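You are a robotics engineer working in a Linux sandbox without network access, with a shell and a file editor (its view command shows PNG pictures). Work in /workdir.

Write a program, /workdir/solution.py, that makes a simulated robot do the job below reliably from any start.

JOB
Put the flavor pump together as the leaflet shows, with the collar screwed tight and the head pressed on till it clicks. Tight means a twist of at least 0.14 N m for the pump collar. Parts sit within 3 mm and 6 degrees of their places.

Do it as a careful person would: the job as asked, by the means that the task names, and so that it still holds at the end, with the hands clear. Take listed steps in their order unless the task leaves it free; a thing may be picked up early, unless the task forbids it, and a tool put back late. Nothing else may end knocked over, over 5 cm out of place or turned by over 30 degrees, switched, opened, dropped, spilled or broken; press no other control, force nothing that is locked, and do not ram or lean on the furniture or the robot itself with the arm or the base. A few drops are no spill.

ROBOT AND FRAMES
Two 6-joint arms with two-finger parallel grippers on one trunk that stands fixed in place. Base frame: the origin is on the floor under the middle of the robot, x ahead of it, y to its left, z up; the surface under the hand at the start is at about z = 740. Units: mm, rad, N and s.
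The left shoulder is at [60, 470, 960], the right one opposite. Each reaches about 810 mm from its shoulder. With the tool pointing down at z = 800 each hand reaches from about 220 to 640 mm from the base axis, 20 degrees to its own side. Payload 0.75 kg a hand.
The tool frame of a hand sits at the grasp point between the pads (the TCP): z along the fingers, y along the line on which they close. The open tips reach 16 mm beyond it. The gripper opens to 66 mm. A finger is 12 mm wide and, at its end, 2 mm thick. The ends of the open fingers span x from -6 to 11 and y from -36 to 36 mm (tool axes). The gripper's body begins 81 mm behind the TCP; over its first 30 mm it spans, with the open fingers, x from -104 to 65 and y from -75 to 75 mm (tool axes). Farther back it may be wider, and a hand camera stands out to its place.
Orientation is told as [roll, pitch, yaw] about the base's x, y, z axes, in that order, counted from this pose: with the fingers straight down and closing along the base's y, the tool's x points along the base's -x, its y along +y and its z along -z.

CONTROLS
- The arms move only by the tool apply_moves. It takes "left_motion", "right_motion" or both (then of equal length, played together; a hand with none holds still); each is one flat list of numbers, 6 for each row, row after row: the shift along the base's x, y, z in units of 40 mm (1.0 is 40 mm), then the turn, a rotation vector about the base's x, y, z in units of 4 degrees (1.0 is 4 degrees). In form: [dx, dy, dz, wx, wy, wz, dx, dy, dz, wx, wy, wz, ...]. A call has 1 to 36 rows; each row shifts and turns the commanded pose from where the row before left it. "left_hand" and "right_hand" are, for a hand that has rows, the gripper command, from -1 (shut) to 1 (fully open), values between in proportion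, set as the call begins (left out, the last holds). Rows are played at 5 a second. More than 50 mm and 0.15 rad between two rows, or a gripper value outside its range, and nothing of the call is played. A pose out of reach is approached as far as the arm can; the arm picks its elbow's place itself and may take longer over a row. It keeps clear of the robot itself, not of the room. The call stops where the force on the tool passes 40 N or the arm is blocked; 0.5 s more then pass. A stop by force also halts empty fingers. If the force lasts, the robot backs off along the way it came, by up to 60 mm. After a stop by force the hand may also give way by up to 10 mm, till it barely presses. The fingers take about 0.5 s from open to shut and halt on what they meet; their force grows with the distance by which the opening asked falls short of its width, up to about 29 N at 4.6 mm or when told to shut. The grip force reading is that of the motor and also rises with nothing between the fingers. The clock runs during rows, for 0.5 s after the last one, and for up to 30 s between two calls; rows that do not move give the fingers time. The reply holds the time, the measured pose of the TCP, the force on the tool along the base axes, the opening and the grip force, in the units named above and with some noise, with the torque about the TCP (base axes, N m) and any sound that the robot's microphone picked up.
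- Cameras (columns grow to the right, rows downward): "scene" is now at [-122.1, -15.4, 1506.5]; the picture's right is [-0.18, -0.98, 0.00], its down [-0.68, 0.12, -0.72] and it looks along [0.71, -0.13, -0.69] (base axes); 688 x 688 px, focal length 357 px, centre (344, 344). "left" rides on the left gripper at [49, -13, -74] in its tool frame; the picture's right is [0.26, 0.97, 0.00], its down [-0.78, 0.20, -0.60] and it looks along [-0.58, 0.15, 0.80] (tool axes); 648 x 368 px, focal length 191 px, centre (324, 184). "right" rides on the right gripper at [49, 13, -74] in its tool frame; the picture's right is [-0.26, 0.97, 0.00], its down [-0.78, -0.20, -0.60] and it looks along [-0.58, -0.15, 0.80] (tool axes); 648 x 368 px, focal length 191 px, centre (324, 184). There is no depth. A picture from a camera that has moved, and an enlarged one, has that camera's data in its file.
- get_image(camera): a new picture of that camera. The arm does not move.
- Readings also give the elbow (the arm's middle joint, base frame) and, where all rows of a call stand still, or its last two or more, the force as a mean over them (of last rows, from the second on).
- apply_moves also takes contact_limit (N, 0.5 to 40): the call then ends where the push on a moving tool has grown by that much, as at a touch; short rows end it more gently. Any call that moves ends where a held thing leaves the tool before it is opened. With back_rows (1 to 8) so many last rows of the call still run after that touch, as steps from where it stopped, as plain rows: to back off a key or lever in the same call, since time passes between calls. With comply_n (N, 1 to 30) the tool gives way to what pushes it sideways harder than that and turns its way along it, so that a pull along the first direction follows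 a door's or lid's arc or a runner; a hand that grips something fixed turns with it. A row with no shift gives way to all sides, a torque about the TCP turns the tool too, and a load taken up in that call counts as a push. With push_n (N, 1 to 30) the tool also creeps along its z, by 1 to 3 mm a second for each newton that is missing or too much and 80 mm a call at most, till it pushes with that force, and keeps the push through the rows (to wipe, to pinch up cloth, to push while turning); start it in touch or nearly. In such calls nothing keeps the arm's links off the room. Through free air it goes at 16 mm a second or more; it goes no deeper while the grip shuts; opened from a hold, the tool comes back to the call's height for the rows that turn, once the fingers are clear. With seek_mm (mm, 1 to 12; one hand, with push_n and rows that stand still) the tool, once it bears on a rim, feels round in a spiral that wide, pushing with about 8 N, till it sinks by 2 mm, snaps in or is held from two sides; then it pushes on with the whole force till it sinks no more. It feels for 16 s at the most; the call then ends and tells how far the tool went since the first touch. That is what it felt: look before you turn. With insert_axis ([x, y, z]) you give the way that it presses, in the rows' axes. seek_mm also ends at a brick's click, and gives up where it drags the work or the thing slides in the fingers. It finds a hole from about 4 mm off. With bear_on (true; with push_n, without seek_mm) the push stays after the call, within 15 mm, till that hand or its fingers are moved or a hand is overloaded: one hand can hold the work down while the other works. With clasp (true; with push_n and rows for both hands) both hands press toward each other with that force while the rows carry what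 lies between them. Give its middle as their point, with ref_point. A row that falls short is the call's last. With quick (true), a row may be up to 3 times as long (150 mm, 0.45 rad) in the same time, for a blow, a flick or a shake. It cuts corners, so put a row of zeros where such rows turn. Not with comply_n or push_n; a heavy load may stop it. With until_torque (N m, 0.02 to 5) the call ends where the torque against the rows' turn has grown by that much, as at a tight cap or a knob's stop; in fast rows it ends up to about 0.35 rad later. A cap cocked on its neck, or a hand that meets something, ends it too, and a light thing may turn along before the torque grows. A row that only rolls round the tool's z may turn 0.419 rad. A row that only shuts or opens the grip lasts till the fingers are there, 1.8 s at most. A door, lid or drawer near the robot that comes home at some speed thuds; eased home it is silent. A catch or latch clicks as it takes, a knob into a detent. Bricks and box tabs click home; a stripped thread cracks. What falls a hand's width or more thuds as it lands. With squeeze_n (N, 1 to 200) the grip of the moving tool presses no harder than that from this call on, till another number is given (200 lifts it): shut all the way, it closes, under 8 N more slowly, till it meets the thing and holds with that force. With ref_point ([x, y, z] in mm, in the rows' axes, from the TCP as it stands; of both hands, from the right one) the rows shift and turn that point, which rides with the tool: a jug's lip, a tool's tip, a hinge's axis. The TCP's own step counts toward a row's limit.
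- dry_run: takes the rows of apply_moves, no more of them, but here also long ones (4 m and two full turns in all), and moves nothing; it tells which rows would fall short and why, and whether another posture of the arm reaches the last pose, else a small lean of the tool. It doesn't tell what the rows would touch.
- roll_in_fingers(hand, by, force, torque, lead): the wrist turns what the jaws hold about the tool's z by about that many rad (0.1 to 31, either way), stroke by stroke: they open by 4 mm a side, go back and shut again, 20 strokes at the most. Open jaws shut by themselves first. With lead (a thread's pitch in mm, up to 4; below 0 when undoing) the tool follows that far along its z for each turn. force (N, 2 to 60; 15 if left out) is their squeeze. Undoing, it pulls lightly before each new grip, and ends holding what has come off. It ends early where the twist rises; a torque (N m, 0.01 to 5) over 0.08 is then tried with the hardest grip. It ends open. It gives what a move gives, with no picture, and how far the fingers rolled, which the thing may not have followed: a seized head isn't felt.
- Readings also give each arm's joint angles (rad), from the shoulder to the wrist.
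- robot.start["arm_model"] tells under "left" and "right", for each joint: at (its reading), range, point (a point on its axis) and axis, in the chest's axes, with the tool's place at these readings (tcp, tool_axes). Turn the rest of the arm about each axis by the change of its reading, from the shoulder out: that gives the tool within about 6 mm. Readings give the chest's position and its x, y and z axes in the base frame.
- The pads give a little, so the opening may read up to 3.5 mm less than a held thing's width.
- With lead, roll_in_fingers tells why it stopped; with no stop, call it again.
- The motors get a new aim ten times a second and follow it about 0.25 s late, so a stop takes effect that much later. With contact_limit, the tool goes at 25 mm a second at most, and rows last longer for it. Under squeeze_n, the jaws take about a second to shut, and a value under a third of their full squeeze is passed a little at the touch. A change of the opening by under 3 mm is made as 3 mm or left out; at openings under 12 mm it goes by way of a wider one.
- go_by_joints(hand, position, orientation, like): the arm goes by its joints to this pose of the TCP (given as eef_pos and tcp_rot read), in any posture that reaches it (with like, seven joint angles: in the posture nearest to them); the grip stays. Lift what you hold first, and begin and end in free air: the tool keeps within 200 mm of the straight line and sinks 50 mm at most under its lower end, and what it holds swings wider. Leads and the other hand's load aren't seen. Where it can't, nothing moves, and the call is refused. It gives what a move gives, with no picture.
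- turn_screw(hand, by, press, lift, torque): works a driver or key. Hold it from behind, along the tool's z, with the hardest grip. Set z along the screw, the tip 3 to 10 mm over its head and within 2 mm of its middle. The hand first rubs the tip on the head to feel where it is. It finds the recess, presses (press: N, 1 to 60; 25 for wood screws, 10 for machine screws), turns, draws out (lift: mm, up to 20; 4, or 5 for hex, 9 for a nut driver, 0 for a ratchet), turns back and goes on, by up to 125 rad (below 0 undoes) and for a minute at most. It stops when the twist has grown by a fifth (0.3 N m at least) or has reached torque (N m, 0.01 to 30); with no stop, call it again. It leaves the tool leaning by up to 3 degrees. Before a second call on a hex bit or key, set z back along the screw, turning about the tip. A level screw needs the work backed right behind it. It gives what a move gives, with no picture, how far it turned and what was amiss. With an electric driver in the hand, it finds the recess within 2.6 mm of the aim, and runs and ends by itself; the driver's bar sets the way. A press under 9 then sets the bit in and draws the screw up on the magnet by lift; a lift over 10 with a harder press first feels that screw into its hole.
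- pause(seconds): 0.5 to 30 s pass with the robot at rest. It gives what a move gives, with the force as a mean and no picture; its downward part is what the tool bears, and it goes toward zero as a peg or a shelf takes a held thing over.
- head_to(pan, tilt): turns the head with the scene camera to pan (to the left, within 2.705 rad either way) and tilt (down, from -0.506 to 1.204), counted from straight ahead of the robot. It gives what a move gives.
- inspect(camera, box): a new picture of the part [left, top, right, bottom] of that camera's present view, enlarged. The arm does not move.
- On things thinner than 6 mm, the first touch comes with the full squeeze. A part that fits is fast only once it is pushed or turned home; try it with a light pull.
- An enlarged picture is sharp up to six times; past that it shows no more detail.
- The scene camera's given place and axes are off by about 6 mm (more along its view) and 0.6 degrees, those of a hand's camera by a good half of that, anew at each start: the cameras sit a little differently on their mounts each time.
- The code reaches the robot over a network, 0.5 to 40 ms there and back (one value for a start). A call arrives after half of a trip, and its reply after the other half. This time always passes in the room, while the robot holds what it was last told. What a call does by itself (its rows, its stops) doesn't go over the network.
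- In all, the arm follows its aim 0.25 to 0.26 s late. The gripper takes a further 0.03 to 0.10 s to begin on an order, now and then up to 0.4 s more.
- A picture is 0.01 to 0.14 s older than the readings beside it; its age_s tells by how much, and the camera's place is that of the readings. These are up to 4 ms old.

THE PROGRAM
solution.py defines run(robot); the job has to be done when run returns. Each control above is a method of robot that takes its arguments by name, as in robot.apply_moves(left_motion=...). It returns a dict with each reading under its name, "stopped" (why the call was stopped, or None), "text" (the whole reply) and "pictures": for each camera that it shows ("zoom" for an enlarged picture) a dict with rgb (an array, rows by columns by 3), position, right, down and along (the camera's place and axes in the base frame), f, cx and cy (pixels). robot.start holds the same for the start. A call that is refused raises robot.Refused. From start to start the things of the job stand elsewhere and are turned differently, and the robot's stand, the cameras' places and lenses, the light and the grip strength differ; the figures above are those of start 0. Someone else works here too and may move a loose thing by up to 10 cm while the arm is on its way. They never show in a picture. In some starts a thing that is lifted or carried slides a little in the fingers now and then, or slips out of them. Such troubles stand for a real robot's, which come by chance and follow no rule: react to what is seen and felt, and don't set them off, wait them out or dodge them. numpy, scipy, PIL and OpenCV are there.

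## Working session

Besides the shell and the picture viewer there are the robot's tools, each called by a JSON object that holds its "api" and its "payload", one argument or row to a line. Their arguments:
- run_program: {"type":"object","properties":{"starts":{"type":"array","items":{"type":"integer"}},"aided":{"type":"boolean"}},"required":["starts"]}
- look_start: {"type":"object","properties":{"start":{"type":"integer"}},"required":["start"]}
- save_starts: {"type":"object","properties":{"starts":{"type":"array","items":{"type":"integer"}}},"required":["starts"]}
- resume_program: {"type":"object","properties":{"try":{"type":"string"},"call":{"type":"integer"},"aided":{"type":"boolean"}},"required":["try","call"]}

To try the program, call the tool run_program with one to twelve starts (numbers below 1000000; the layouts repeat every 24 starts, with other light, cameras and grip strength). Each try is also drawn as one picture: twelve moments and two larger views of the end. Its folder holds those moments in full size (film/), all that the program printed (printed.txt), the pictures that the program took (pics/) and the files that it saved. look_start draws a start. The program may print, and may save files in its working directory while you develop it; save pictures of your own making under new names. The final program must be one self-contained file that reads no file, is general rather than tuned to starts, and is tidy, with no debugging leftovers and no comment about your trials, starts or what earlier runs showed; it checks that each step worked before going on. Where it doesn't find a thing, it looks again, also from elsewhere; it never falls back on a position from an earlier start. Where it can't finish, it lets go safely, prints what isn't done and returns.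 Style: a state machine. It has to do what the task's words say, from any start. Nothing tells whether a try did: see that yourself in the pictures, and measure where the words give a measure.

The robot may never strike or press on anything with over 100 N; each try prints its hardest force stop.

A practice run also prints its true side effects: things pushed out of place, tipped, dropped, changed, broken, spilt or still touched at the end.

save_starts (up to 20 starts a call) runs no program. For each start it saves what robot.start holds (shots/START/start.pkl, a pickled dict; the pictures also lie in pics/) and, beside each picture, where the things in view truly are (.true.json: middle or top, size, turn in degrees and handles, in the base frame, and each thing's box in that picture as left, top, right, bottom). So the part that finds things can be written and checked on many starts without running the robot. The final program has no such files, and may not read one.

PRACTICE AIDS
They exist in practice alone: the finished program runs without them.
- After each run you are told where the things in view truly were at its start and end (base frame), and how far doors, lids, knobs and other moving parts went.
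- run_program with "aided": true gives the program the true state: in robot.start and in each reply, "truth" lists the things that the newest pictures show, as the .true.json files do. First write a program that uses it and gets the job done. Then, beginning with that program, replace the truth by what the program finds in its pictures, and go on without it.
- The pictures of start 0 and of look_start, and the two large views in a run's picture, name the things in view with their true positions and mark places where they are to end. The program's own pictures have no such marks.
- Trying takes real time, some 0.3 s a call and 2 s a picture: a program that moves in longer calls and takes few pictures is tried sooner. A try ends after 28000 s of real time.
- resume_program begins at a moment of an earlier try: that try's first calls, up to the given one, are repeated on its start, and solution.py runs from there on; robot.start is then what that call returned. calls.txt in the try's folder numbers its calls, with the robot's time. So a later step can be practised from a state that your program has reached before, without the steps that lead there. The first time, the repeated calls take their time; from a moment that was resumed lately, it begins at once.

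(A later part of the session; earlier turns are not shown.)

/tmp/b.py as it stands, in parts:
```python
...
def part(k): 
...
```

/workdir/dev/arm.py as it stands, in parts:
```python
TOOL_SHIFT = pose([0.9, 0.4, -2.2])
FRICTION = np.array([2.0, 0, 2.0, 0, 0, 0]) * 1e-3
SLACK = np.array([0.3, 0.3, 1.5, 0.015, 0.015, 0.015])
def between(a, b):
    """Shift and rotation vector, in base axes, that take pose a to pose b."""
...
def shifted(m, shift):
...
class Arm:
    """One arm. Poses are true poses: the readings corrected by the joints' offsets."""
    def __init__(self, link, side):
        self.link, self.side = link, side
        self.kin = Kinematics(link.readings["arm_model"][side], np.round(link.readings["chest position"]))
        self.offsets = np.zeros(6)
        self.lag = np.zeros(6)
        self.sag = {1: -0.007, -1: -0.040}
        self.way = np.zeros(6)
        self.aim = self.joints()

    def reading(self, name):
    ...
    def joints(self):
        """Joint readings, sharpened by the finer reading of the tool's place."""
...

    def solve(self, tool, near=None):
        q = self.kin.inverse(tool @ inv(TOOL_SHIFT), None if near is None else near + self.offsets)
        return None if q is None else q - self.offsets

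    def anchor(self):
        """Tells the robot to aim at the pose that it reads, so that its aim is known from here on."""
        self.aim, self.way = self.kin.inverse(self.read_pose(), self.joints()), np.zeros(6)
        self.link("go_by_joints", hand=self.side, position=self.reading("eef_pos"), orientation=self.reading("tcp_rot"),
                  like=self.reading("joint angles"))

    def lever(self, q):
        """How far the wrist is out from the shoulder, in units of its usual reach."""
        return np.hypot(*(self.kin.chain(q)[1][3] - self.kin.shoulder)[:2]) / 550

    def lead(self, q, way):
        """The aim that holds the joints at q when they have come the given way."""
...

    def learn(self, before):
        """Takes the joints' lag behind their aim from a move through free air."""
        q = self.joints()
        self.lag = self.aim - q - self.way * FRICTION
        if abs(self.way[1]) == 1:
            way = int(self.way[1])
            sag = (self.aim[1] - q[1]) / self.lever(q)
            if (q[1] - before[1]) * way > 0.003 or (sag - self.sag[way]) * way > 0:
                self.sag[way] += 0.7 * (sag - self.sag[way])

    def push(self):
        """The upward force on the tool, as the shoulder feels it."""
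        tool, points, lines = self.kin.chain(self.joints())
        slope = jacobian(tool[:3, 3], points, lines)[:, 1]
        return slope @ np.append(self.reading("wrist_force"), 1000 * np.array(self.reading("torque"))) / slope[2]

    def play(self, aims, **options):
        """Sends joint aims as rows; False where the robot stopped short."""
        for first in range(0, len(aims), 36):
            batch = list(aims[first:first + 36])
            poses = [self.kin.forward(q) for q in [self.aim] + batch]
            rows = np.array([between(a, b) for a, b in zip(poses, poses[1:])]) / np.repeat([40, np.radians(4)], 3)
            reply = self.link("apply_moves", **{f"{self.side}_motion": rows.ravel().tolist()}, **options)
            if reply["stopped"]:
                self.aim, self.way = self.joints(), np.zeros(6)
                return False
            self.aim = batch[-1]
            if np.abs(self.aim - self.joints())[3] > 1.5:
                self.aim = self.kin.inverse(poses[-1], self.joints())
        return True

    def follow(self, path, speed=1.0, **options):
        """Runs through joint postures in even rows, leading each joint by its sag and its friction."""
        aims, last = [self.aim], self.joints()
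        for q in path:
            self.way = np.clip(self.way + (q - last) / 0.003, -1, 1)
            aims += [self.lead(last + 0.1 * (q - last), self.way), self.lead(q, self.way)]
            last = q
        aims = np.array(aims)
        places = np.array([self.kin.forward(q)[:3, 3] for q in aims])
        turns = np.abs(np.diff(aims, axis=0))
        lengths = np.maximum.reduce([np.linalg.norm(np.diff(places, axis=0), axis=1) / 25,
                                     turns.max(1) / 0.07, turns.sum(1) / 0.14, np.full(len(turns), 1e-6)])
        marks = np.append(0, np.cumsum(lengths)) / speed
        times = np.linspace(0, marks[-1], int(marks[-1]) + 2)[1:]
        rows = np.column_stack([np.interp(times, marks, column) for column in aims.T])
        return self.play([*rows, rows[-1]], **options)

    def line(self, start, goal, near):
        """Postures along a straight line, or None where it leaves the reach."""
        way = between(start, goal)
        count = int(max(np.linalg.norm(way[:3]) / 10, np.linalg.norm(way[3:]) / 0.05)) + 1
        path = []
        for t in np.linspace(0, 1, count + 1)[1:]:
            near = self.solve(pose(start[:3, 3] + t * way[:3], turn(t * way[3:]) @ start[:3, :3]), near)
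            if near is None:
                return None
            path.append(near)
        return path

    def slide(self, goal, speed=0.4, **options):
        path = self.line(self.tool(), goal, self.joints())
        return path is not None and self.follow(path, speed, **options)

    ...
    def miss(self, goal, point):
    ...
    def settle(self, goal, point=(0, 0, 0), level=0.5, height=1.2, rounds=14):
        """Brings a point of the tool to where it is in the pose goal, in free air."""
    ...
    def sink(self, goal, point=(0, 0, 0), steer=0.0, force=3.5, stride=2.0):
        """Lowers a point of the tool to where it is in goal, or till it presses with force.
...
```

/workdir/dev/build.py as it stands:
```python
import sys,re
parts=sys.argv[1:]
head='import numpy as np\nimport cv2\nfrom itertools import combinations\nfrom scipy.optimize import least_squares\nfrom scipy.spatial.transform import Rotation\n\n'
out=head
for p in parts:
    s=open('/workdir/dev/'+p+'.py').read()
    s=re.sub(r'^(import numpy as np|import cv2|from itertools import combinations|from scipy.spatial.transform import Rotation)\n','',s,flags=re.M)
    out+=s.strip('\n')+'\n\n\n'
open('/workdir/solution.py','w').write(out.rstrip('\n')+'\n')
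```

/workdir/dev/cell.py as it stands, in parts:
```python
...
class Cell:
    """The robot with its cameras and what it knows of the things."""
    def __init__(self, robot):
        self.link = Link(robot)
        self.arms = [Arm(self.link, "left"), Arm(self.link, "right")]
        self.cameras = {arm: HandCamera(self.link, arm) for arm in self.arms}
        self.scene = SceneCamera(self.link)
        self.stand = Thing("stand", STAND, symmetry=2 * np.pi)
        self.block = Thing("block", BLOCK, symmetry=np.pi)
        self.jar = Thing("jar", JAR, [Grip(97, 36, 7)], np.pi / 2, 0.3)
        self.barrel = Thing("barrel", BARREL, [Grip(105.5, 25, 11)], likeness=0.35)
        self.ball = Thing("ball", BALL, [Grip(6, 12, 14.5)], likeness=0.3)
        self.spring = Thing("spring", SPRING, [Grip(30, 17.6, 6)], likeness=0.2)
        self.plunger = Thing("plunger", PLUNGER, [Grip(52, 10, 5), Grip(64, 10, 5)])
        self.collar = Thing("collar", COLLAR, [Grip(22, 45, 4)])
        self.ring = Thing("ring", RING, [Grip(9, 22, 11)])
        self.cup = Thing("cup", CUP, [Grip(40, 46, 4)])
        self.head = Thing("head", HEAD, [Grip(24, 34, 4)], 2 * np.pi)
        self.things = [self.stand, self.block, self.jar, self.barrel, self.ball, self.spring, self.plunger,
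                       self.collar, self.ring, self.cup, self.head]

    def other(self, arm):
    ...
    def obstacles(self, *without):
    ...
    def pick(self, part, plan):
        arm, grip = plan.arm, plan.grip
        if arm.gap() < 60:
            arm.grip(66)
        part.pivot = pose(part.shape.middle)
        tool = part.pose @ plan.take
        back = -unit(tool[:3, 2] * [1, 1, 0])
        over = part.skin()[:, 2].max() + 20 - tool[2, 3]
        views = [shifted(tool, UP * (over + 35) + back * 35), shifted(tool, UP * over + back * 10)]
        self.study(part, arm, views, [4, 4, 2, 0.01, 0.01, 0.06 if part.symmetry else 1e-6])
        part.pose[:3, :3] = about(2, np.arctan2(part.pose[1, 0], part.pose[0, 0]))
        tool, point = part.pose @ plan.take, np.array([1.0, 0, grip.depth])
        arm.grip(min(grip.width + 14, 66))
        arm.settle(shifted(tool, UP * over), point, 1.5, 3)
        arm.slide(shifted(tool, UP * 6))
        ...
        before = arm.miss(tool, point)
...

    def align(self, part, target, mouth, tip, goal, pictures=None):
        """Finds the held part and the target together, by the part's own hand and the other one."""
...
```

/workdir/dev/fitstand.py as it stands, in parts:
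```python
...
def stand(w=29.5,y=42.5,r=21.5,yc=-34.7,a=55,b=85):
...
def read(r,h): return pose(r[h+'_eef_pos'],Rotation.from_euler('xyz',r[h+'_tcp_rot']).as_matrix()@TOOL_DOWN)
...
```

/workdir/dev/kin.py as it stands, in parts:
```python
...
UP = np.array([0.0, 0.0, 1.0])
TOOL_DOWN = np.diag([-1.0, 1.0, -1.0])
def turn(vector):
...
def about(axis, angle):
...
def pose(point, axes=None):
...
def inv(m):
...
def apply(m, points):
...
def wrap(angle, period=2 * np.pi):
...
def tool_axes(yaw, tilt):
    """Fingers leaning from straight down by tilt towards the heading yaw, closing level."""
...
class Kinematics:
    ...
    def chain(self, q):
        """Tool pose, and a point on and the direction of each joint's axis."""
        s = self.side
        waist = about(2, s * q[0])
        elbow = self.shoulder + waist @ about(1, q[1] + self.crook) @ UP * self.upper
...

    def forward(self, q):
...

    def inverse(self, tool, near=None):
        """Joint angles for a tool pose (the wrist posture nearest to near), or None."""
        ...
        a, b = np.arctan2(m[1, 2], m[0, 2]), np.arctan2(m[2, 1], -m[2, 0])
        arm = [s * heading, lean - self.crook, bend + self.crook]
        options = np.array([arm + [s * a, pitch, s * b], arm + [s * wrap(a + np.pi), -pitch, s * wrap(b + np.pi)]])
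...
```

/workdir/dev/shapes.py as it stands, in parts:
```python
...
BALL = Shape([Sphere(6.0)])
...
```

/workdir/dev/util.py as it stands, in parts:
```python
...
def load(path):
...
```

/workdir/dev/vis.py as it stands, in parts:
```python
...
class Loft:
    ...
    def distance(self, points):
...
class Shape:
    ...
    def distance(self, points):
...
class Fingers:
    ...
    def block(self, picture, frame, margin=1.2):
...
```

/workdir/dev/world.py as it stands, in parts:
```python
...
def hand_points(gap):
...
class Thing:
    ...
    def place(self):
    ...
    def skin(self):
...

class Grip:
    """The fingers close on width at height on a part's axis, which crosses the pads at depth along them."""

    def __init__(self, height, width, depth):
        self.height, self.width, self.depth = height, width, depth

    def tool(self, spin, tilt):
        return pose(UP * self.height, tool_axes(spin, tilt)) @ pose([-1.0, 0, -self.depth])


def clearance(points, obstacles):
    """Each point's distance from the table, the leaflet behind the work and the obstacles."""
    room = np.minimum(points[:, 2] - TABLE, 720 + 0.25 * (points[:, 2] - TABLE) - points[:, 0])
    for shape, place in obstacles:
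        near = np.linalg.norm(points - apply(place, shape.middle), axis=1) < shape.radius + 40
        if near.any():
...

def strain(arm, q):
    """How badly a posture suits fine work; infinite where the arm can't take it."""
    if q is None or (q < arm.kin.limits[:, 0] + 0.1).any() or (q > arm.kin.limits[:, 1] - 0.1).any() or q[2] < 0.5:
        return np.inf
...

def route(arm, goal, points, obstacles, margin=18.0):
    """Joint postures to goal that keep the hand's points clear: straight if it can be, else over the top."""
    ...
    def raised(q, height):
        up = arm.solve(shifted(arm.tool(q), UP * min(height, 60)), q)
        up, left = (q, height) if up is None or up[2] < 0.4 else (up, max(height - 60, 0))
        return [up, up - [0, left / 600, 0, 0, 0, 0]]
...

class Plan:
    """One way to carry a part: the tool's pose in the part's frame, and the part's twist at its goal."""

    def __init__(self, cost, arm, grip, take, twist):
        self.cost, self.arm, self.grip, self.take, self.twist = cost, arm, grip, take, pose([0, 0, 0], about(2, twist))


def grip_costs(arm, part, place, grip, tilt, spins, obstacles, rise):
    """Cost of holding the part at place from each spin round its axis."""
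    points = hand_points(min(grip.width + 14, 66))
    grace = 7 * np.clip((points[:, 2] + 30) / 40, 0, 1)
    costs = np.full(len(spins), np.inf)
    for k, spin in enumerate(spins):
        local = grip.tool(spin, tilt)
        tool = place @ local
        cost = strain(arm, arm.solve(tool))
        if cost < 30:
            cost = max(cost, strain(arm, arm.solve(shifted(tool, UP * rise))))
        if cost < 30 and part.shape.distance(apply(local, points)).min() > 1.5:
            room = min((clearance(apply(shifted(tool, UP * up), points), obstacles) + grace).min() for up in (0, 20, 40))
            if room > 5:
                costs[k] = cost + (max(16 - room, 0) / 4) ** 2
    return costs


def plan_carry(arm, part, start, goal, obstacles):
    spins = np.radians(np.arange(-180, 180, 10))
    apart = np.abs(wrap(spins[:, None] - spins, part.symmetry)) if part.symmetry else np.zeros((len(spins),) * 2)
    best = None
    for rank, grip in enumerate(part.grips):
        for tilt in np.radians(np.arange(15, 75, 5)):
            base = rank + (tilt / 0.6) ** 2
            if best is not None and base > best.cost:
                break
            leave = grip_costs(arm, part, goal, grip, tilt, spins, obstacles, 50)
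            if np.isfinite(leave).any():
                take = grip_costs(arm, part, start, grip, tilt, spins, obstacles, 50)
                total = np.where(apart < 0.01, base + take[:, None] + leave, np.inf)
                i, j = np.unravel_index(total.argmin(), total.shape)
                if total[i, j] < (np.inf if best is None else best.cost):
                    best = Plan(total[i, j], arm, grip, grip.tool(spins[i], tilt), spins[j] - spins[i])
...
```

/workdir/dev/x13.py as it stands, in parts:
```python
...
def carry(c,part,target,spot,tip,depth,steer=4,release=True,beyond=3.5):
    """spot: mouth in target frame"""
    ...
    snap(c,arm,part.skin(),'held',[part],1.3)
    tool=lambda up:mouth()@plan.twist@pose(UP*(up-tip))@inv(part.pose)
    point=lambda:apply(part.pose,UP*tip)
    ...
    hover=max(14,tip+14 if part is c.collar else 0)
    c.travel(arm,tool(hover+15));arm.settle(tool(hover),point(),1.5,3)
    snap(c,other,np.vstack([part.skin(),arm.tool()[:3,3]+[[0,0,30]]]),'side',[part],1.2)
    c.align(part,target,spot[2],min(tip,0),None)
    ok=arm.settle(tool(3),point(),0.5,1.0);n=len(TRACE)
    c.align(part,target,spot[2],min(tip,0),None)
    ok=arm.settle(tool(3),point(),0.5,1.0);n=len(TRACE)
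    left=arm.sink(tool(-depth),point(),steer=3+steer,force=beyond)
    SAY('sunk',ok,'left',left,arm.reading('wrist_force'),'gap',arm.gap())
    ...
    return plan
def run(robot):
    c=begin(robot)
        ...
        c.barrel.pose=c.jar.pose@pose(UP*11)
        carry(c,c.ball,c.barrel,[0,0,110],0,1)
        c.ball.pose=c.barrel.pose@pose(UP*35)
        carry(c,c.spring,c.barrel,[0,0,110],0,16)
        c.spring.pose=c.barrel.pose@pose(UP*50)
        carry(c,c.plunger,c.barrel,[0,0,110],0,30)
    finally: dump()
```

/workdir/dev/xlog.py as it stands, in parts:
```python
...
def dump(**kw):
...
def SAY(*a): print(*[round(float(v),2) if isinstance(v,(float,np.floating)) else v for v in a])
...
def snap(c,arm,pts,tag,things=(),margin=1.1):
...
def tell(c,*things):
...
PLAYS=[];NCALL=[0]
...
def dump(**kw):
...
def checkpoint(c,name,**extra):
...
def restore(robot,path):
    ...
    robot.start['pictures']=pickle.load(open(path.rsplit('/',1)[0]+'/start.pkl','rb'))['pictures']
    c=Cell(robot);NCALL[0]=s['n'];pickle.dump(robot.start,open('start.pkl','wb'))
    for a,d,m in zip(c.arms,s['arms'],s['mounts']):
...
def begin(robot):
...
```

```bash
cd /workdir/dev
python3 - <<'E'
s=open('kin.py').read()
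a=s.index('    def inverse(');b=s.index('        s = self.side\n        d =')
s=s[:a]+'''    def inverse(self, tool):
        """Joint angles for a tool pose, with the elbow up and the wrist bent forward, or None."""
'''+s[b:]
a=s.index('        arm = [s * heading')
s=s[:a]+'''        return np.array([s * heading, lean - self.crook, bend + self.crook, s * a, pitch, s * b])
'''
open('kin.py','w').write(s)
s=open('arm.py').read()
s=s.replace('''    def solve(self, tool, near=None):
        q = self.kin.inverse(tool @ inv(TOOL_SHIFT), None if near is None else near + self.offsets)
        return None if q is None else q - self.offsets
''','''    def solve(self, tool):
        q = self.kin.inverse(tool @ inv(TOOL_SHIFT))
        return None if q is None else q - self.offsets
''')
a=s.index('    def anchor(');b=s.index('    def lever(')
s=s[:a]+'''    def anchor(self):
        """Gives the robot an aim that holds the arm where it is, so that its aim is known from here on."""
        self.way = np.zeros(6)
        self.aim = self.lead(self.joints(), self.way)
        tool = self.kin.forward(self.aim)
        self.link("go_by_joints", hand=self.side, position=tool[:3, 3].tolist(), like=self.reading("joint angles"),
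                  orientation=Rotation.from_matrix(tool[:3, :3] @ TOOL_DOWN).as_euler("xyz").tolist())

'''+s[b:]
a=s.index('    def learn(');b=s.index('    def push(')
s=s[:a]+'''    def learn(self, before):
        """Takes the joints' lag behind their aim from a move through free air."""
        q = self.joints()
        self.lag += 0.4 * (self.aim - q - self.way * FRICTION - self.lag)
        if abs(self.way[1]) == 1:
            way = int(self.way[1])
            sag = (self.aim[1] - q[1]) / self.lever(q)
            if (q[1] - before[1]) * way > 0.003 or (sag - self.sag[way]) * way > 0:
                self.sag[way] += 0.5 * (sag - self.sag[way])

'''+s[b:]
a=s.index('    def play(');b=s.index('    def follow(')
s=s[:a]+'''    def play(self, aims, **options):
        """Sends joint aims as rows; False where the robot stopped short."""
        steps = [self.aim]
        for aim in aims:
            way = between(self.kin.forward(steps[-1]), self.kin.forward(aim))
            count = int(max(np.linalg.norm(way[:3]) / 42, np.linalg.norm(way[3:]) / 0.13)) + 1
            steps += list(np.linspace(steps[-1], aim, count + 1)[1:])
        for first in range(0, len(steps) - 1, 36):
            batch = steps[first:first + 37]
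            poses = [self.kin.forward(q) for q in batch]
            rows = np.array([between(a, b) for a, b in zip(poses, poses[1:])]) / np.repeat([40, np.radians(4)], 3)
            reply = self.link("apply_moves", **{f"{self.side}_motion": rows.ravel().tolist()}, **options)
            if reply["stopped"] or "out of reach" in reply["text"]:
                self.anchor()
                return False
            self.aim = batch[-1]
        return True

'''+s[b:]
s=s.replace('''    def line(self, start, goal, near):''','''    def line(self, start, goal):''')
s=s.replace('''        path = []
        for t in np.linspace(0, 1, count + 1)[1:]:
            near = self.solve(pose(start[:3, 3] + t * way[:3], turn(t * way[3:]) @ start[:3, :3]), near)
            if near is None:
                return None
            path.append(near)
        return path
''','''        path = [self.solve(pose(start[:3, 3] + t * way[:3], turn(t * way[3:]) @ start[:3, :3]))
                for t in np.linspace(0, 1, count + 1)[1:]]
        return None if any(q is None for q in path) else path
''')
s=s.replace("self.line(self.tool(), goal, self.joints())","self.line(self.tool(), goal)")
s=s.replace("self.sag = {1: -0.007, -1: -0.040}","self.sag = {1: -0.010, -1: -0.038}")
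s=s.replace("        self.lag = np.zeros(6)\n","        self.lag = np.array([0, 0, -0.005, 0, -0.002, 0])\n")
s=s.replace("        self.way = np.zeros(6)\n        self.aim = self.joints()\n","        self.anchor()\n")
s=s.replace("FRICTION = np.array([2.0, 0, 2.0, 0, 0, 0]) * 1e-3","FRICTION = np.array([1.6, 0, 4.0, 0, 1.0, 0]) * 1e-3")
open('arm.py','w').write(s)
s=open('world.py').read()
a=s.index('    if q is None or (q <');b=s.index('def route(')
s=s[:a]+'''    if q is None or q[2] < 0.62 or q[4] < 0.25 or (np.abs(q - arm.kin.limits.mean(1)) > np.ptp(arm.kin.limits, axis=1) / 2 - 0.12).any():
        return np.inf
    stretch = 1 / np.sin(min(q[2] - arm.kin.crook, np.pi / 2)) - 1
    return (stretch / 0.25) ** 2 + (max(0.55 - q[4], 0) / 0.15) ** 2 + (q[3] / 1.3) ** 4 + (q[5] / 2.0) ** 4


'''+s[b:]
s=s.replace("UP * min(height, 60)), q)","UP * min(height, 60)))").replace("up is None or up[2] < 0.4","up is None or up[2] < 0.6 or up[4] < 0.22")
open('world.py','w').write(s)
s=open('xlog.py').read()
s=s.replace("c=Cell(robot);NCALL[0]=s['n']","_a=Arm.anchor;Arm.anchor=lambda self:None;c=Cell(robot);Arm.anchor=_a;NCALL[0]=s['n']")
open('xlog.py','w').write(s)
E
cat > /tmp/a.py <<'E'
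exec(open('/workdir/dev/dbg.py').read())
import time
class R: pass
NAMES=dict(stand='pump stand',block='drying block',jar='square pump jar',barrel='pump barrel',ball='valve ball',spring='return spring',plunger='pump plunger',collar='pump collar',ring='dose ring',cup='dosing cup',head='pump head')
Arm.anchor=lambda s:None
def mk(k):
    r=R();r.start=pickle.load(open(f'/workdir/shots/{k}/start.pkl','rb'));c=Cell(r);T={}
    for f in glob.glob(f'/workdir/shots/{k}/pics/*.true.json'):
        j=json.load(open(f));j=j if isinstance(j,list) else j['things'];T.update({t['name']:t for t in j})
    for t in c.things:
        if NAMES[t.name] in T:
            u=T[NAMES[t.name]];t.pose=pose([*u['centre'][:2],u['foot_top_z'][0]],about(2,np.radians(u['yaw'])))
    if c.head.pose is not None: c.head.pose=c.head.pose@pose([0,32.3,0])
    if c.block.pose is not None:
        for t,x,z in((c.ball,70,30),(c.barrel,-70,6),(c.spring,-20,22),(c.plunger,25,23)): t.pose=c.block.pose@pose([x,0,z])
    return c
if __name__=='__main__':
  for k in range(14):
    c=mk(k);S=c.stand.pose;out=[]
    for t,g in((c.jar,[0,42.5,8]),(c.barrel,[0,42.5,19]),(c.ball,[0,42.5,130]),(c.spring,[0,42.5,113]),(c.plunger,[0,42.5,105]),(c.collar,[0,42.5,100]),(c.ring,[0,42.5,165]),(c.cup,[0,-34.7,20]),(c.head,[0,42.5,170])):
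        if t.pose is None: out.append(t.name+' ?');continue
        G=S@pose(g);pl=[p for a in c.arms for p in [plan_carry(a,t,t.pose,G,c.obstacles(t))] if p]
        if pl:
            p=min(pl,key=lambda p:p.cost);q=p.arm.solve(G@p.twist@p.take);out.append('%s %s%.0f/%.0f/%.1f'%(t.name[:3],p.arm.side[0].upper(),p.cost,np.degrees(np.arccos(-p.take[2,2])),q[2]))
        else: out.append(t.name[:3]+' NONE')
        t.pose=G if t.name not in('ball','spring') else None
        if t.name=='ring': t.pose=S@pose([0,42.5,134])
    print(k,' | '.join(out))
E
cp /tmp/a.py plans.py; time python3 plans.py
```

```text
0 jar L6/50/1.0 | bar R7/50/1.1 | bal NONE | spr R7/50/1.0 | plu R6/50/1.0 | col L7/50/1.0 | rin L13/45/1.0 | cup L3/35/1.2 | hea R10/50/1.0
1 jar L8/50/1.0 | bar R3/35/1.3 | bal R14/25/1.0 | spr R4/35/1.3 | plu R2/35/1.2 | col L10/50/0.9 | rin R7/35/1.2 | cup L2/35/1.2 | hea R5/40/1.3
2 jar L14/55/0.9 | bar R3/40/1.2 | bal R22/25/0.9 | spr R4/40/1.2 | plu R3/40/1.2 | col NONE | rin R7/40/1.2 | cup R2/30/1.5 | hea R4/45/1.3
3 jar L13/60/0.9 | bar R3/40/1.3 | bal R21/25/0.9 | spr R4/40/1.3 | plu R3/40/1.2 | col L32/50/0.7 | rin R7/40/1.2 | cup L4/35/1.1 | hea R5/40/1.2
4 jar L4/40/1.1 | bar R5/45/1.1 | bal NONE | spr R5/45/1.1 | plu R5/45/1.1 | col L5/45/1.2 | rin R8/45/1.1 | cup L4/40/1.2 | hea R7/50/1.1
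5 jar L8/50/0.9 | bar R3/40/1.2 | bal R38/25/0.8 | spr R5/40/1.2 | plu R4/40/1.2 | col L10/50/0.9 | rin R8/40/1.2 | cup L7/45/0.9 | hea R5/45/1.2
6 jar L8/55/1.0 | bar R3/35/1.2 | bal R17/25/1.0 | spr R4/40/1.3 | plu R3/40/1.3 | col L8/50/1.0 | rin R7/40/1.3 | cup R1/25/1.5 | hea R4/40/1.2
7 jar L6/50/1.0 | bar R3/35/1.2 | bal R20/25/0.9 | spr R4/40/1.3 | plu R3/40/1.2 | col L7/45/1.0 | rin R7/40/1.2 | cup R2/30/1.4 | hea R5/45/1.3
8 jar L8/50/1.0 | bar R4/40/1.2 | bal R32/25/0.8 | spr R4/40/1.2 | plu R3/40/1.2 | col L8/50/1.0 | rin R7/45/1.3 | cup L2/30/1.2 | hea R6/50/1.2
9 jar R6/45/1.1 | bar R6/45/1.1 | bal NONE | spr R7/50/1.1 | plu R6/50/1.1 | col NONE | rin R10/45/1.0 | cup R1/30/1.2 | hea R15/55/1.1
10 jar L8/55/1.1 | bar R4/40/1.4 | ball ? | spr R4/40/1.4 | plu R2/35/1.3 | col L6/45/1.0 | rin R6/35/1.3 | cup L2/30/1.1 | hea R4/35/1.2
11 jar L14/60/0.9 | bar R6/50/1.1 | bal NONE | spr R7/50/1.0 | plu R6/50/1.1 | col L32/50/0.7 | rin R13/45/1.0 | cup L9/50/1.0 | hea R9/50/1.0
12 jar L10/55/0.9 | bar R2/35/1.4 | bal R11/25/1.2 | spr R3/35/1.4 | plu R1/30/1.3 | col L13/50/0.9 | rin R5/30/1.3 | cup L4/40/1.1 | hea R4/35/1.3
13 jar L8/50/1.0 | bar R3/35/1.3 | bal R15/25/1.0 | spr R4/35/1.2 | plu R2/35/1.2 | col L9/50/1.0 | rin R6/40/1.3 | cup L3/35/1.1 | hea R4/40/1.2
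real	0m40.786s
user	0m40.762s
sys	0m0.122s
```

```bash
cd /workdir/dev; python3 - <<'E'
s=open('world.py').read()
a=s.index('class Grip:');b=s.index('def clearance(')
s=s[:a]+'''class Grip:
    """The fingers close on width at height on a part's axis, which crosses the pads at depth along them.

    A low grip is taken with the fingertips on the surface that the part stands on.
    """

    def __init__(self, height, width, depth, low=False, squeeze=200, steepest=70):
        self.height, self.width, self.point = height, width, np.array([2.0, 0, depth])
        self.low, self.squeeze, self.steepest = low, squeeze, steepest

    def tool(self, spin, tilt):
        return pose(UP * self.height, tool_axes(spin, tilt)) @ pose(-self.point)


'''+s[b:]
a=s.index('class Plan:')
s=s[:a]+'''class Plan:
    """One way to carry a part: the tool's pose in the part's frame as it takes it and as it leaves it."""

    def __init__(self, cost, arm, grip, take, leave):
        self.cost, self.arm, self.grip, self.take, self.leave = cost, arm, grip, take, leave


SPINS = np.radians(np.arange(-180, 180, 10))


def grip_costs(arm, part, place, grip, tilt, obstacles, rise=50):
    """Cost of holding the part at place from each spin round its axis."""
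    points = hand_points(min(grip.width + 14, 66))
    grace = (12 if grip.low else 7) * np.clip((points[:, 2] + 30) / 40, 0, 1)
    costs = np.full(len(SPINS), np.inf)
    for k, spin in enumerate(SPINS):
        local = grip.tool(spin, tilt)
        tool = place @ local
        cost = strain(arm, arm.solve(tool))
        if cost < 30:
            cost = max(cost, strain(arm, arm.solve(shifted(tool, UP * rise))))
        if cost < 30 and part.shape.distance(apply(local, points)).min() > 1.5:
            room = min((clearance(apply(shifted(tool, UP * up), points), obstacles) + grace).min() for up in (0, 20, 40))
            if room > 5:
                costs[k] = cost + (max(16 - room, 0) / 4) ** 2
    return costs


def plan_carry(arm, part, start, goal, obstacles):
    """The cheapest way for one arm to take the part from start to goal, or None."""
    apart = np.abs(wrap(SPINS[:, None] - SPINS, part.symmetry)) if part.symmetry else np.zeros((len(SPINS),) * 2)
    plans = []
    for rank, grip in enumerate(part.grips):
        tilts = np.radians(np.arange(10, 71, 5))
        leaves = [grip_costs(arm, part, goal, grip, tilt, obstacles) for tilt in tilts]
        for t, tilt in enumerate(tilts[tilts <= np.radians(grip.steepest)]):
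            u = int(np.argmin(np.min(leaves, axis=1))) if part.shape is BALL else t
            if np.isfinite(leaves[u]).any():
                take = grip_costs(arm, part, start, grip, tilt, obstacles)
                base = rank + (1.8 * np.degrees(tilt) / grip.steepest) ** 2
                total = np.where(apart < 0.01, base + take[:, None] + leaves[u], np.inf)
                i, j = np.unravel_index(total.argmin(), total.shape)
                if np.isfinite(total[i, j]):
                    plans.append(Plan(total[i, j], arm, grip, grip.tool(SPINS[i], tilt), grip.tool(SPINS[j], tilts[u])))
    return min(plans, key=lambda plan: plan.cost, default=None)
'''
open('world.py','w').write(s)
s=open('cell.py').read()
s=s.replace("Grip(6, 12, 14.5)]","Grip(6, 12, 14.5, low=True, steepest=30)]").replace("Grip(9, 22, 11)]","Grip(8, 22, 12, low=True)]").replace("Grip(40, 46, 4)]","Grip(40, 46, 4, squeeze=10)]").replace("Grip(97, 36, 7)","Grip(99, 36, 8)")
a=s.index('        tool, point = part.pose @ plan.take');b=s.index('    def align(')
s=s[:a]+'''        tool, point = part.pose @ plan.take, grip.point
        arm.grip(min(grip.width + 14, 66))
        arm.settle(shifted(tool, UP * over), point, 1.5, 4)
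        arm.slide(shifted(tool, UP * 8))
        arm.settle(shifted(tool, UP * 8), point, 0.7, 3)
        left = arm.sink(shifted(tool, UP * (-6 if grip.low else 1)), point, steer=20, force=2.5)
        before = arm.miss(tool, point)
        gap = arm.grip(0, squeeze_n=grip.squeeze)
        held = inv(arm.tool()) @ part.pose @ plan.take @ inv(plan.leave)
        held[1, 3] -= apply(held, UP * grip.height)[1]
        part.holder, part.pose = arm, held
        part.pivot = pose(UP * grip.height, about(2, np.arctan2(-plan.leave[0, 1], plan.leave[1, 1])))
        SAY("pick", part.name, "miss", before[:3], "gap", gap, arm.reading("grasp_force"), arm.miss(tool, point)[:3])
        arm.slide(shifted(tool, UP * 45))

'''+s[b:]
open('cell.py','w').write(s)
s=open('x13.py').read()
s=s.replace("@plan.twist","")
s=s.replace("arm.settle(tool(hover),point(),1.5,3)","arm.settle(tool(hover),point(),1.5,4)").replace("tool(3),point(),0.5,1.0)","tool(4),point(),0.5,2.0)").replace("steer=3+steer","steer=4+steer")
s=s.replace("        carry(c,c.ball","        checkpoint(c,'barrel')\n        carry(c,c.ball").replace("        carry(c,c.spring","        checkpoint(c,'ball')\n        carry(c,c.spring").replace("        carry(c,c.plunger,c.barrel,[0,0,110],0,30)","        checkpoint(c,'spring')\n        carry(c,c.plunger,c.barrel,[0,0,110],0,30)\n        checkpoint(c,'plunger')")
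open('x13.py','w').write(s)
s=open('plans.py').read().replace("G@p.twist@p.take","G@p.leave").replace("range(14)","[0,4,9,11,12]")
open('plans.py','w').write(s)
E
python3 plans.py; python3 build.py kin vis arm shapes eyes world cell xlog x13
```

```text
0 jar L6/50/1.0 | bar R6/50/1.1 | bal R6/20/1.1 | spr R7/55/1.1 | plu R6/50/1.0 | col L6/50/1.0 | rin L10/45/1.0 | cup L2/35/1.2 | hea R10/50/1.0
4 jar L3/40/1.1 | bar R4/45/1.1 | bal R3/10/1.2 | spr R5/45/1.1 | plu R4/45/1.1 | col L4/45/1.2 | rin R5/45/1.1 | cup L3/40/1.2 | hea R7/50/1.1
9 jar R5/45/1.0 | bar R5/45/1.1 | bal R4/10/1.2 | spr R6/50/1.1 | plu R5/50/1.1 | col NONE | rin R7/45/1.0 | cup R1/30/1.2 | hea R14/55/1.1
11 jar L13/60/0.9 | bar R6/50/1.1 | bal R7/25/1.1 | spr R6/50/1.0 | plu R6/50/1.1 | col L21/55/0.8 | rin R10/45/1.0 | cup L9/50/0.9 | hea R9/50/1.0
12 jar L9/55/0.9 | bar R2/35/1.4 | bal R4/20/1.4 | spr R2/35/1.4 | plu R1/35/1.4 | col L13/50/0.9 | rin R2/30/1.3 | cup L4/40/1.1 | hea R3/35/1.3
```

{"api": "run_program", "payload": {
  "starts": [0],
  "aided": true
}}

```text
start 0: the program crashed; ended at 2 s after 2 calls; force stops 0; side effects: none; picture: runs/018_start0/film.png
truly, at the start (base frame, mm): pump stand middle [537.0, 1.0, 755.0], turned -89.0 degrees; square pump jar middle [621.0, 121.0, 792.0], turned -82.0 degrees; pump barrel middle [565.0, -218.0, 801.0], turned -62.0 degrees; return spring middle [589.0, -262.0, 781.0], turned -62.0 degrees; pump plunger middle [610.0, -302.0, 800.0], turned -62.0 degrees; dose ring middle [406.0, -75.0, 747.0], turned -78.0 degrees; dosing cup middle [458.0, 155.0, 766.0], turned -104.0 degrees; pump collar middle [537.0, 179.0, 757.0], turned -117.0 degrees; pump head middle [383.0, -293.0, 754.0], turned -10.0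 degrees; hub cap middle [468.0, 445.0, 748.0], turned -90.0 degrees; drying block middle [598.0, -279.0, 757.0], turned -62.0 degrees; crank grip middle [543.0, 460.0, 760.0], turned -90.0 degrees; wing nut middle [463.0, 515.0, 750.0], turned -20.0 degrees
truly, at the end (base frame, mm): pump stand middle [537.0, 1.0, 755.0], turned -89.0 degrees; square pump jar middle [621.0, 121.0, 792.0], turned -82.0 degrees; pump barrel middle [565.0, -218.0, 801.0], turned -62.0 degrees; return spring middle [589.0, -262.0, 781.0], turned -62.0 degrees; pump plunger middle [610.0, -302.0, 800.0], turned -62.0 degrees; dose ring middle [406.0, -75.0, 747.0], turned -78.0 degrees; dosing cup middle [458.0, 155.0, 766.0], turned -104.0 degrees; pump collar middle [537.0, 179.0, 757.0], turned -117.0 degrees; pump head middle [383.0, -293.0, 754.0], turned -10.0 degrees; hub cap middle [468.0, 445.0, 748.0], turned -90.0 degrees; drying block middle [598.0, -279.0, 757.0], turned -62.0 degrees; crank grip middle [543.0, 460.0, 760.0], turned -90.0 degrees; wing nut middle [463.0, 515.0, 750.0], turned -20.0 degrees
Traceback (most recent call last):
  File "solution.py", line 1204, in run
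    c=begin(robot)
  File "solution.py", line 1172, in begin
    pickle.dump(dict(robot.start),open('start.pkl','wb'));return Cell(robot)
                                                                 ~~~~^^^^^^^
  File "solution.py", line 915, in __init__
    self.cameras = {arm: HandCamera(self.link, arm) for arm in self.arms}
                         ~~~~~~~~~~^^^^^^^^^^^^^^^^
  File "solution.py", line 690, in __init__
    super().__init__(link, arm.side)
    ~~~~~~~~~~~~~~~~^^^^^^^^^^^^^^^^
  File "solution.py", line 661, in __init__
    self.whole = Picture(link.readings["pictures"][name])
                         ~~~~~~~~~~~~~~~~~~~~~~~~~^^^^^^
KeyError: 'left'
```

```bash
cd /workdir/dev; sed -i 's/Picture(link.readings\["pictures"\]\[name\])/Picture(link.robot.start["pictures"][name])/' eyes.py; python3 build.py kin vis arm shapes eyes world cell xlog x13
```

```text
(no output)
```

{"api": "run_program", "payload": {
  "starts": [0],
  "aided": true
}}

```text
start 0: the program ran to its end; ended at 507 s after 395 calls; force stops 0; side effects: none; picture: runs/019_start0/film.png
truly, at the start (base frame, mm): pump stand middle [537.0, 1.0, 755.0], turned -89.0 degrees; square pump jar middle [621.0, 121.0, 792.0], turned -82.0 degrees; pump barrel middle [565.0, -218.0, 801.0], turned -62.0 degrees; return spring middle [589.0, -262.0, 781.0], turned -62.0 degrees; pump plunger middle [610.0, -302.0, 800.0], turned -62.0 degrees; dose ring middle [406.0, -75.0, 747.0], turned -78.0 degrees; dosing cup middle [458.0, 155.0, 766.0], turned -104.0 degrees; pump collar middle [537.0, 179.0, 757.0], turned -117.0 degrees; pump head middle [383.0, -293.0, 754.0], turned -10.0 degrees; hub cap middle [468.0, 445.0, 748.0], turned -90.0 degrees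; drying block middle [598.0, -279.0, 757.0], turned -62.0 degrees; crank grip middle [543.0, 460.0, 760.0], turned -90.0 degrees; wing nut middle [463.0, 515.0, 750.0], turned -20.0 degrees
truly, at the end (base frame, mm): pump stand middle [537.0, 1.0, 755.0], turned -89.0 degrees; square pump jar middle [579.0, 2.0, 800.0], turned -89.0 degrees; pump barrel middle [579.0, 3.0, 814.0], turned -95.0 degrees; return spring middle [579.0, 3.0, 830.0], turned 2.0 degrees; pump plunger middle [579.0, 2.0, 886.0], turned -108.0 degrees; dose ring middle [406.0, -75.0, 747.0], turned -78.0 degrees; dosing cup middle [458.0, 155.0, 766.0], turned -104.0 degrees; pump collar middle [537.0, 179.0, 757.0], turned -117.0 degrees; pump head middle [383.0, -293.0, 754.0], turned -10.0 degrees; flavor pump leaflet middle [804.0, -91.0, 873.0], turned -92.0 degrees; drying block middle [596.0, -280.0, 757.0], turned -61.0 degrees; hub cap middle [468.0, 445.0, 748.0], turned -90.0 degrees; crank grip middle [543.0, 460.0, 760.0], turned -90.0 degrees
 [ 1.6 -0.4  0.8 -0.   0.4  0. ]
  16 align barrel [0.56 0.32 0.58 0.55] [-0.2 -0.   0.1  0.  -0.  -0. ] [-0.9 -0.5 -0.5 -0.1  0.1  0. ]
sunk True left 47.19 [-1.9, -1.2, 4.9] gap 23.5
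   truth ('barrel', [579.0, 2.0, 814.0], [759.0, 869.0], -96.0, 0) ('jar', [579.0, 2.0, 800.0], [748.0, 853.0], -89.0, 0) ('stand', [537.0, 1.0, 755.0], [740.0, 770.0], -89.0, 0)
checkpoint barrel call 175 t 243.2
== ball right cost 6.7 tilt 20 t 243.2
  18 study ball [0.69] [-2.2 -0.5  1.4  0.   0.   0. ]
  19 study ball [0.69 0.67] [ 0.5 -1.3  1.4  0.   0.   0. ]
pick ball miss [-1.05  0.25 -3.04] gap 10.1 28.8 [-1.16  0.34 -3.43]
  23 align ball [0.31 0.69 0.01 0.62] [-0.3 -0.2 -0.  -0.   0.  -0. ] [-1.2 -1.   2.   0.1  0.  -0. ]
  25 align ball [0.39 0.64 0.02 0.6 ] [ 0.3 -0.1 -0.2 -0.   0.  -0. ] [ 0.1 -0.1  0.3  0.1 -0.1 -0. ]
sunk False left -1.8 [-4.9, -3.9, 0.5] gap 10.1
   truth ('ball', [578.0, 2.0, 803.0], [794.0, 812.0], -54.0, 29) ('barrel', [579.0, 2.0, 814.0], [759.0, 869.0], -96.0, 0) ('stand', [537.0, 1.0, 755.0], [740.0, 770.0], -89.0, 0)
checkpoint ball call 256 t 332.8
== spring right cost 6.5 tilt 55 t 332.8
  27 study spring [0.52] [ 0.8 -3.7  0.4 -0.1 -0.1 -0. ]
  28 study spring [0.52 0.38] [-0.4 -0.1  0.4 -0.  -0.1 -0. ]
pick spring miss [-0.62  0.05 -1.04] gap 15.8 29.2 [-0.93 -0.13 -1.74]
  32 align spring [0.39 0.59 0.5  0.73] [-0.9  0.1  3.2 -0.1  2.8  0. ] [-0.4  0.2 -0.2 -0.1 -0.1  0. ]
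  34 align spring [0.29 0.54 0.42 0.66] [-0.4  0.   1.1  0.  -0.6  0. ] [-0.2 -0.1  0.  -0.1 -0.1  0. ]
sunk True left 0.17 [-2.4, -3.4, 2.0] gap 15.6
   truth ('spring', [579.0, 3.0, 830.0], [811.0, 849.0], 2.0, 0) ('barrel', [579.0, 2.0, 814.0], [759.0, 869.0], -95.0, 0) ('stand', [537.0, 1.0, 755.0], [740.0, 770.0], -89.0, 0)
checkpoint spring call 323 t 414.7
== plunger right cost 5.7 tilt 50 t 414.7
  36 study plunger [0.74] [-2.1 -2.9  2.9  0.1 -0.1  0. ]
  37 study plunger [0.75 0.71] [ 0.3 -0.6  0.1  0.1  0.1  0. ]
pick plunger miss [-0.31 -0.11 -1.67] gap 8.6 29.3 [-0.14 -0.22 -1.67]
  41 align plunger [0.72 0.69 0.61 0.71] [ 0.3  0.   0.2  0.1 -0.6  0. ] [-0.1  0.7 -0.6  0.2  0.1  0. ]
  43 align plunger [0.7  0.64 0.64 0.68] [-0.2 -0.   0.1  0.  -0.1  0. ] [-0.1 -0.1  0.1 -0.1  0.  -0. ]
sunk True left 10.88 [-1.5, -1.2, 4.4] gap 8.6
   truth ('plunger', [579.0, 2.0, 886.0], [849.0, 923.0], -108.0, 0) ('barrel', [579.0, 3.0, 814.0], [759.0, 869.0], -95.0, 0) ('stand', [537.0, 1.0, 755.0], [740.0, 770.0], -89.0, 0)
checkpoint plunger call 395 t 507.4
```

```bash
cd /workdir; ls runs/019_start0/v | tr '\n' ' '; cd runs/019_start0/v; python3 /workdir/dev/mont.py 3 520 017* 019* 020* 024* 025* 026* 034* 043* 044*
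```

```text
000_study_jar.jpg 001_study_jar.jpg 002_held.jpg 003_side.jpg 004_align_jar.jpg 005_align_jar.jpg 006_align_jar.jpg 007_align_jar.jpg 008_down.jpg 009_study_barrel.jpg 010_study_barrel.jpg 011_held.jpg 012_side.jpg 013_align_barrel.jpg 014_align_barrel.jpg 015_align_barrel.jpg 016_align_barrel.jpg 017_down.jpg 018_study_ball.jpg 019_study_ball.jpg 020_held.jpg 021_side.jpg 022_align_ball.jpg 023_align_ball.jpg 024_align_ball.jpg 025_align_ball.jpg 026_down.jpg 027_study_spring.jpg 028_study_spring.jpg 029_held.jpg 030_side.jpg 031_align_spring.jpg 032_align_spring.jpg 033_align_spring.jpg 034_align_spring.jpg 035_down.jpg 036_study_plunger.jpg 037_study_plunger.jpg 038_held.jpg 039_side.jpg 040_align_plunger.jpg 041_align_plunger.jpg 042_align_plunger.jpg 043_align_plunger.jpg 044_down.jpg 
```

View /tmp/m.png

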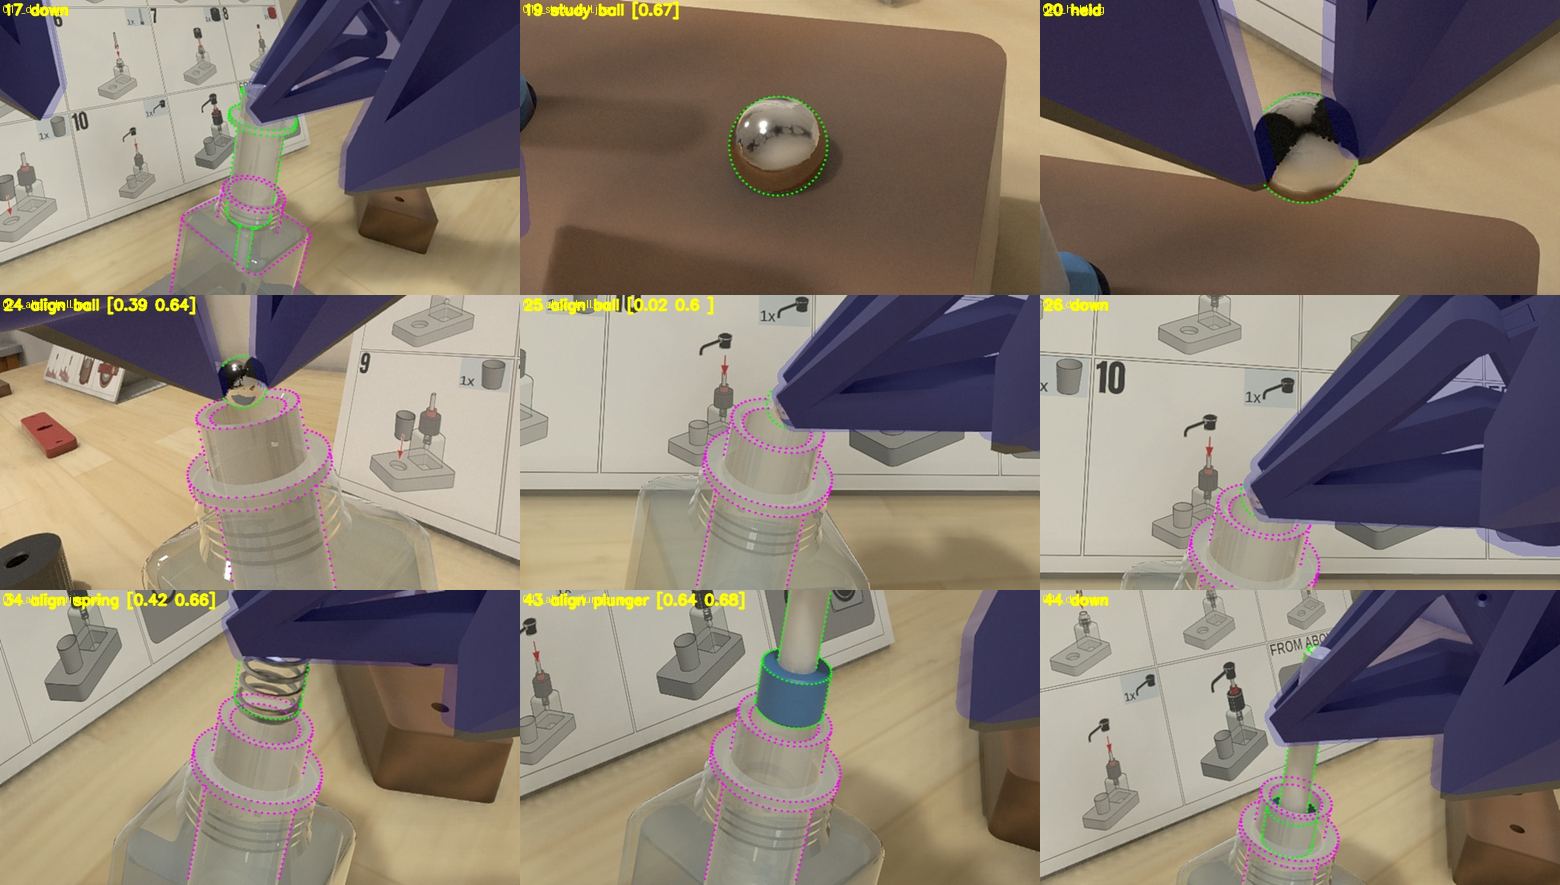

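```bash
cd /workdir/dev; python3 - <<'E'
s=open('x13.py').read()
a=s.index('def run(robot)')
s=s[:a]
s=s.replace('''    ok=arm.settle(tool(4),point(),0.5,2.0);n=len(TRACE)
    c.align(part,target,spot[2],min(tip,0),None)
''','''    ok=arm.settle(tool(4+tip),point(),0.7,2.0);n=len(TRACE)
    c.align(part,target,spot[2],min(tip,0),None)
    if tip: arm.slide(tool(6))
''')
open('xc.py','w').write(s)
E
cat > x16.py <<'E'
def run(robot):
    c=restore(robot,'/workdir/runs/019_start0/ck_plunger.pkl')
    try:
        c.plunger.pose=c.barrel.pose@pose(UP*90)
        plan=carry(c,c.collar,c.plunger,[0,0,74],31,55,release=False,beyond=4)
        for t in TRACE[-30:]: print(np.array(t)[1:5],end=' ')
        tell(c,c.collar,c.plunger,c.stand)
        checkpoint(c,'collarheld')
        arm=plan.arm;c.collar.pose=c.collar.place();c.collar.holder=None
        arm.grip(66);arm.slide(shifted(arm.tool(),UP*25-arm.tool()[:3,2]*25))
        tell(c,c.collar,c.plunger,c.stand)
        snap(c,c.other(arm),c.collar.skin(),'placed',[c.collar,c.jar],1.6)
        snap(c,arm,c.collar.skin(),'placed',[c.collar,c.jar],1.6)
        checkpoint(c,'collar')
    finally: dump()
E
python3 build.py kin vis arm shapes eyes world cell xlog xc x16
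```

```text
(no output)
```

{"api": "resume_program", "payload": {
  "try": "019_start0",
  "call": 395,
  "aided": true
}}

```text
start 0: the program ran to its end; ended at 600 s after 78 calls; force stops 0; side effects: none; picture: runs/020_start0/film.png
truly, at the start (base frame, mm): pump stand middle [537.0, 1.0, 755.0], turned -89.0 degrees; square pump jar middle [621.0, 121.0, 792.0], turned -82.0 degrees; pump barrel middle [565.0, -218.0, 801.0], turned -62.0 degrees; return spring middle [589.0, -262.0, 781.0], turned -62.0 degrees; pump plunger middle [610.0, -302.0, 800.0], turned -62.0 degrees; dose ring middle [406.0, -75.0, 747.0], turned -78.0 degrees; dosing cup middle [458.0, 155.0, 766.0], turned -104.0 degrees; pump collar middle [537.0, 179.0, 757.0], turned -117.0 degrees; pump head middle [383.0, -293.0, 754.0], turned -10.0 degrees; hub cap middle [468.0, 445.0, 748.0], turned -90.0 degrees; drying block middle [598.0, -279.0, 757.0], turned -62.0 degrees; crank grip middle [543.0, 460.0, 760.0], turned -90.0 degrees; wing nut middle [463.0, 515.0, 750.0], turned -20.0 degrees
truly, at the end (base frame, mm): pump stand middle [537.0, 1.0, 755.0], turned -89.0 degrees; square pump jar middle [579.0, 2.0, 800.0], turned -88.0 degrees; pump barrel middle [579.0, 2.0, 814.0], turned -97.0 degrees; pump plunger middle [579.0, 2.0, 886.0], turned -106.0 degrees; dose ring middle [406.0, -75.0, 747.0], turned -78.0 degrees; dosing cup middle [458.0, 155.0, 766.0], turned -104.0 degrees; pump collar middle [579.0, 2.0, 863.0], turned -60.0 degrees; pump head middle [383.0, -293.0, 754.0], turned -10.0 degrees; flavor pump leaflet middle [804.0, -91.0, 873.0], turned -92.0 degrees; drying block middle [596.0, -280.0, 757.0], turned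 -61.0 degrees
== collar left cost 6.6 tilt 50 t 507.4
  0 study collar [0.78] [-1.4  0.6  3.3  0.3  0.5 -0. ]
  1 study collar [0.78 0.73] [ 0.  -0.1  0.1  0.  -0.   0. ]
pick collar miss [-0.7   0.66 -0.83] gap 43.6 28.5 [-1.44  1.3  -1.56]
  5 align collar [0.87 0.71 0.8  0.82] [ 0.2 -0.1  0.1  0.5  0.5 -0. ] [-0.4 -0.5  0.6  0.   0.4  0. ]
  7 align collar [0.78 0.77 0.79 0.76] [-0.2  0.   0.1  0.1 -1.1  0. ] [ 0.2  0.1 -0.2  0.1  0.  -0. ]
sunk True left 10.15 [-1.8, 2.4, 4.8] gap 43.6
[-0.18  0.82 -1.05  0.09] [ 0.36  0.07  2.03 -0.22] [ 0.09 -0.27 -0.59 -1.52] [ 0.39 -0.67  2.32 -0.28] [ 1.96  0.39  0.79 -2.55] [ 0.49  0.69 -0.39 -1.6 ] [-0.59 -0.31 -0.61 -1.08] [-2.32  0.02 -7.94  0.75] [-0.05 -0.28 -1.2   0.76] [ -0.05  -0.28 -60.2    0.76] [  0.6   -0.28 -56.2    0.84] [  0.85   0.13 -55.27  -0.08] [  0.13   0.74 -54.2    0.08] [  0.72   0.29 -50.8    1.04] [  1.17   0.01 -46.94   0.32] [  1.13  -0.11 -44.33  -0.43] [  0.15   0.42 -44.98   1.36] [  0.5    0.25 -39.96  -0.19] [  0.18  -0.08 -36.93   0.63] [  1.21   0.65 -32.37  -1.37] [  0.54   0.94 -31.57   0.56] [  0.48   1.   -26.95   0.41] [  0.08   1.1  -24.89   0.46] [ -0.42   0.1  -20.61  -0.43] [ -0.49  -0.29 -16.76   0.18] [ -1.3    0.01 -16.72   0.72] [ -1.28  -0.06 -13.72   0.41] [ -0.88  -0.19 -10.31   2.22] [ -1.1   -0.08 -10.25   3.47] [ -1.25   0.27 -10.15   4.09]    truth ('collar', [580.0, 2.0, 864.0], [846.0, 881.0], -60.0, 1) ('plunger', [580.0, 3.0, 886.0], [849.0, 923.0], -106.0, 1) ('stand', [537.0, 1.0, 755.0], [740.0, 770.0], -89.0, 0)
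checkpoint collarheld call 467 t 594.8
   truth ('collar', [579.0, 2.0, 863.0], [846.0, 880.0], -60.0, 0) ('plunger', [579.0, 2.0, 886.0], [849.0, 923.0], -106.0, 0) ('stand', [537.0, 1.0, 755.0], [740.0, 770.0], -89.0, 0)
checkpoint collar call 473 t 599.7
```

```bash
cd /workdir/runs/020_start0/v; python3 /workdir/dev/mont.py 3 520 001* 003* 006* 007* 009* 010*
```

```text
(no output)
```

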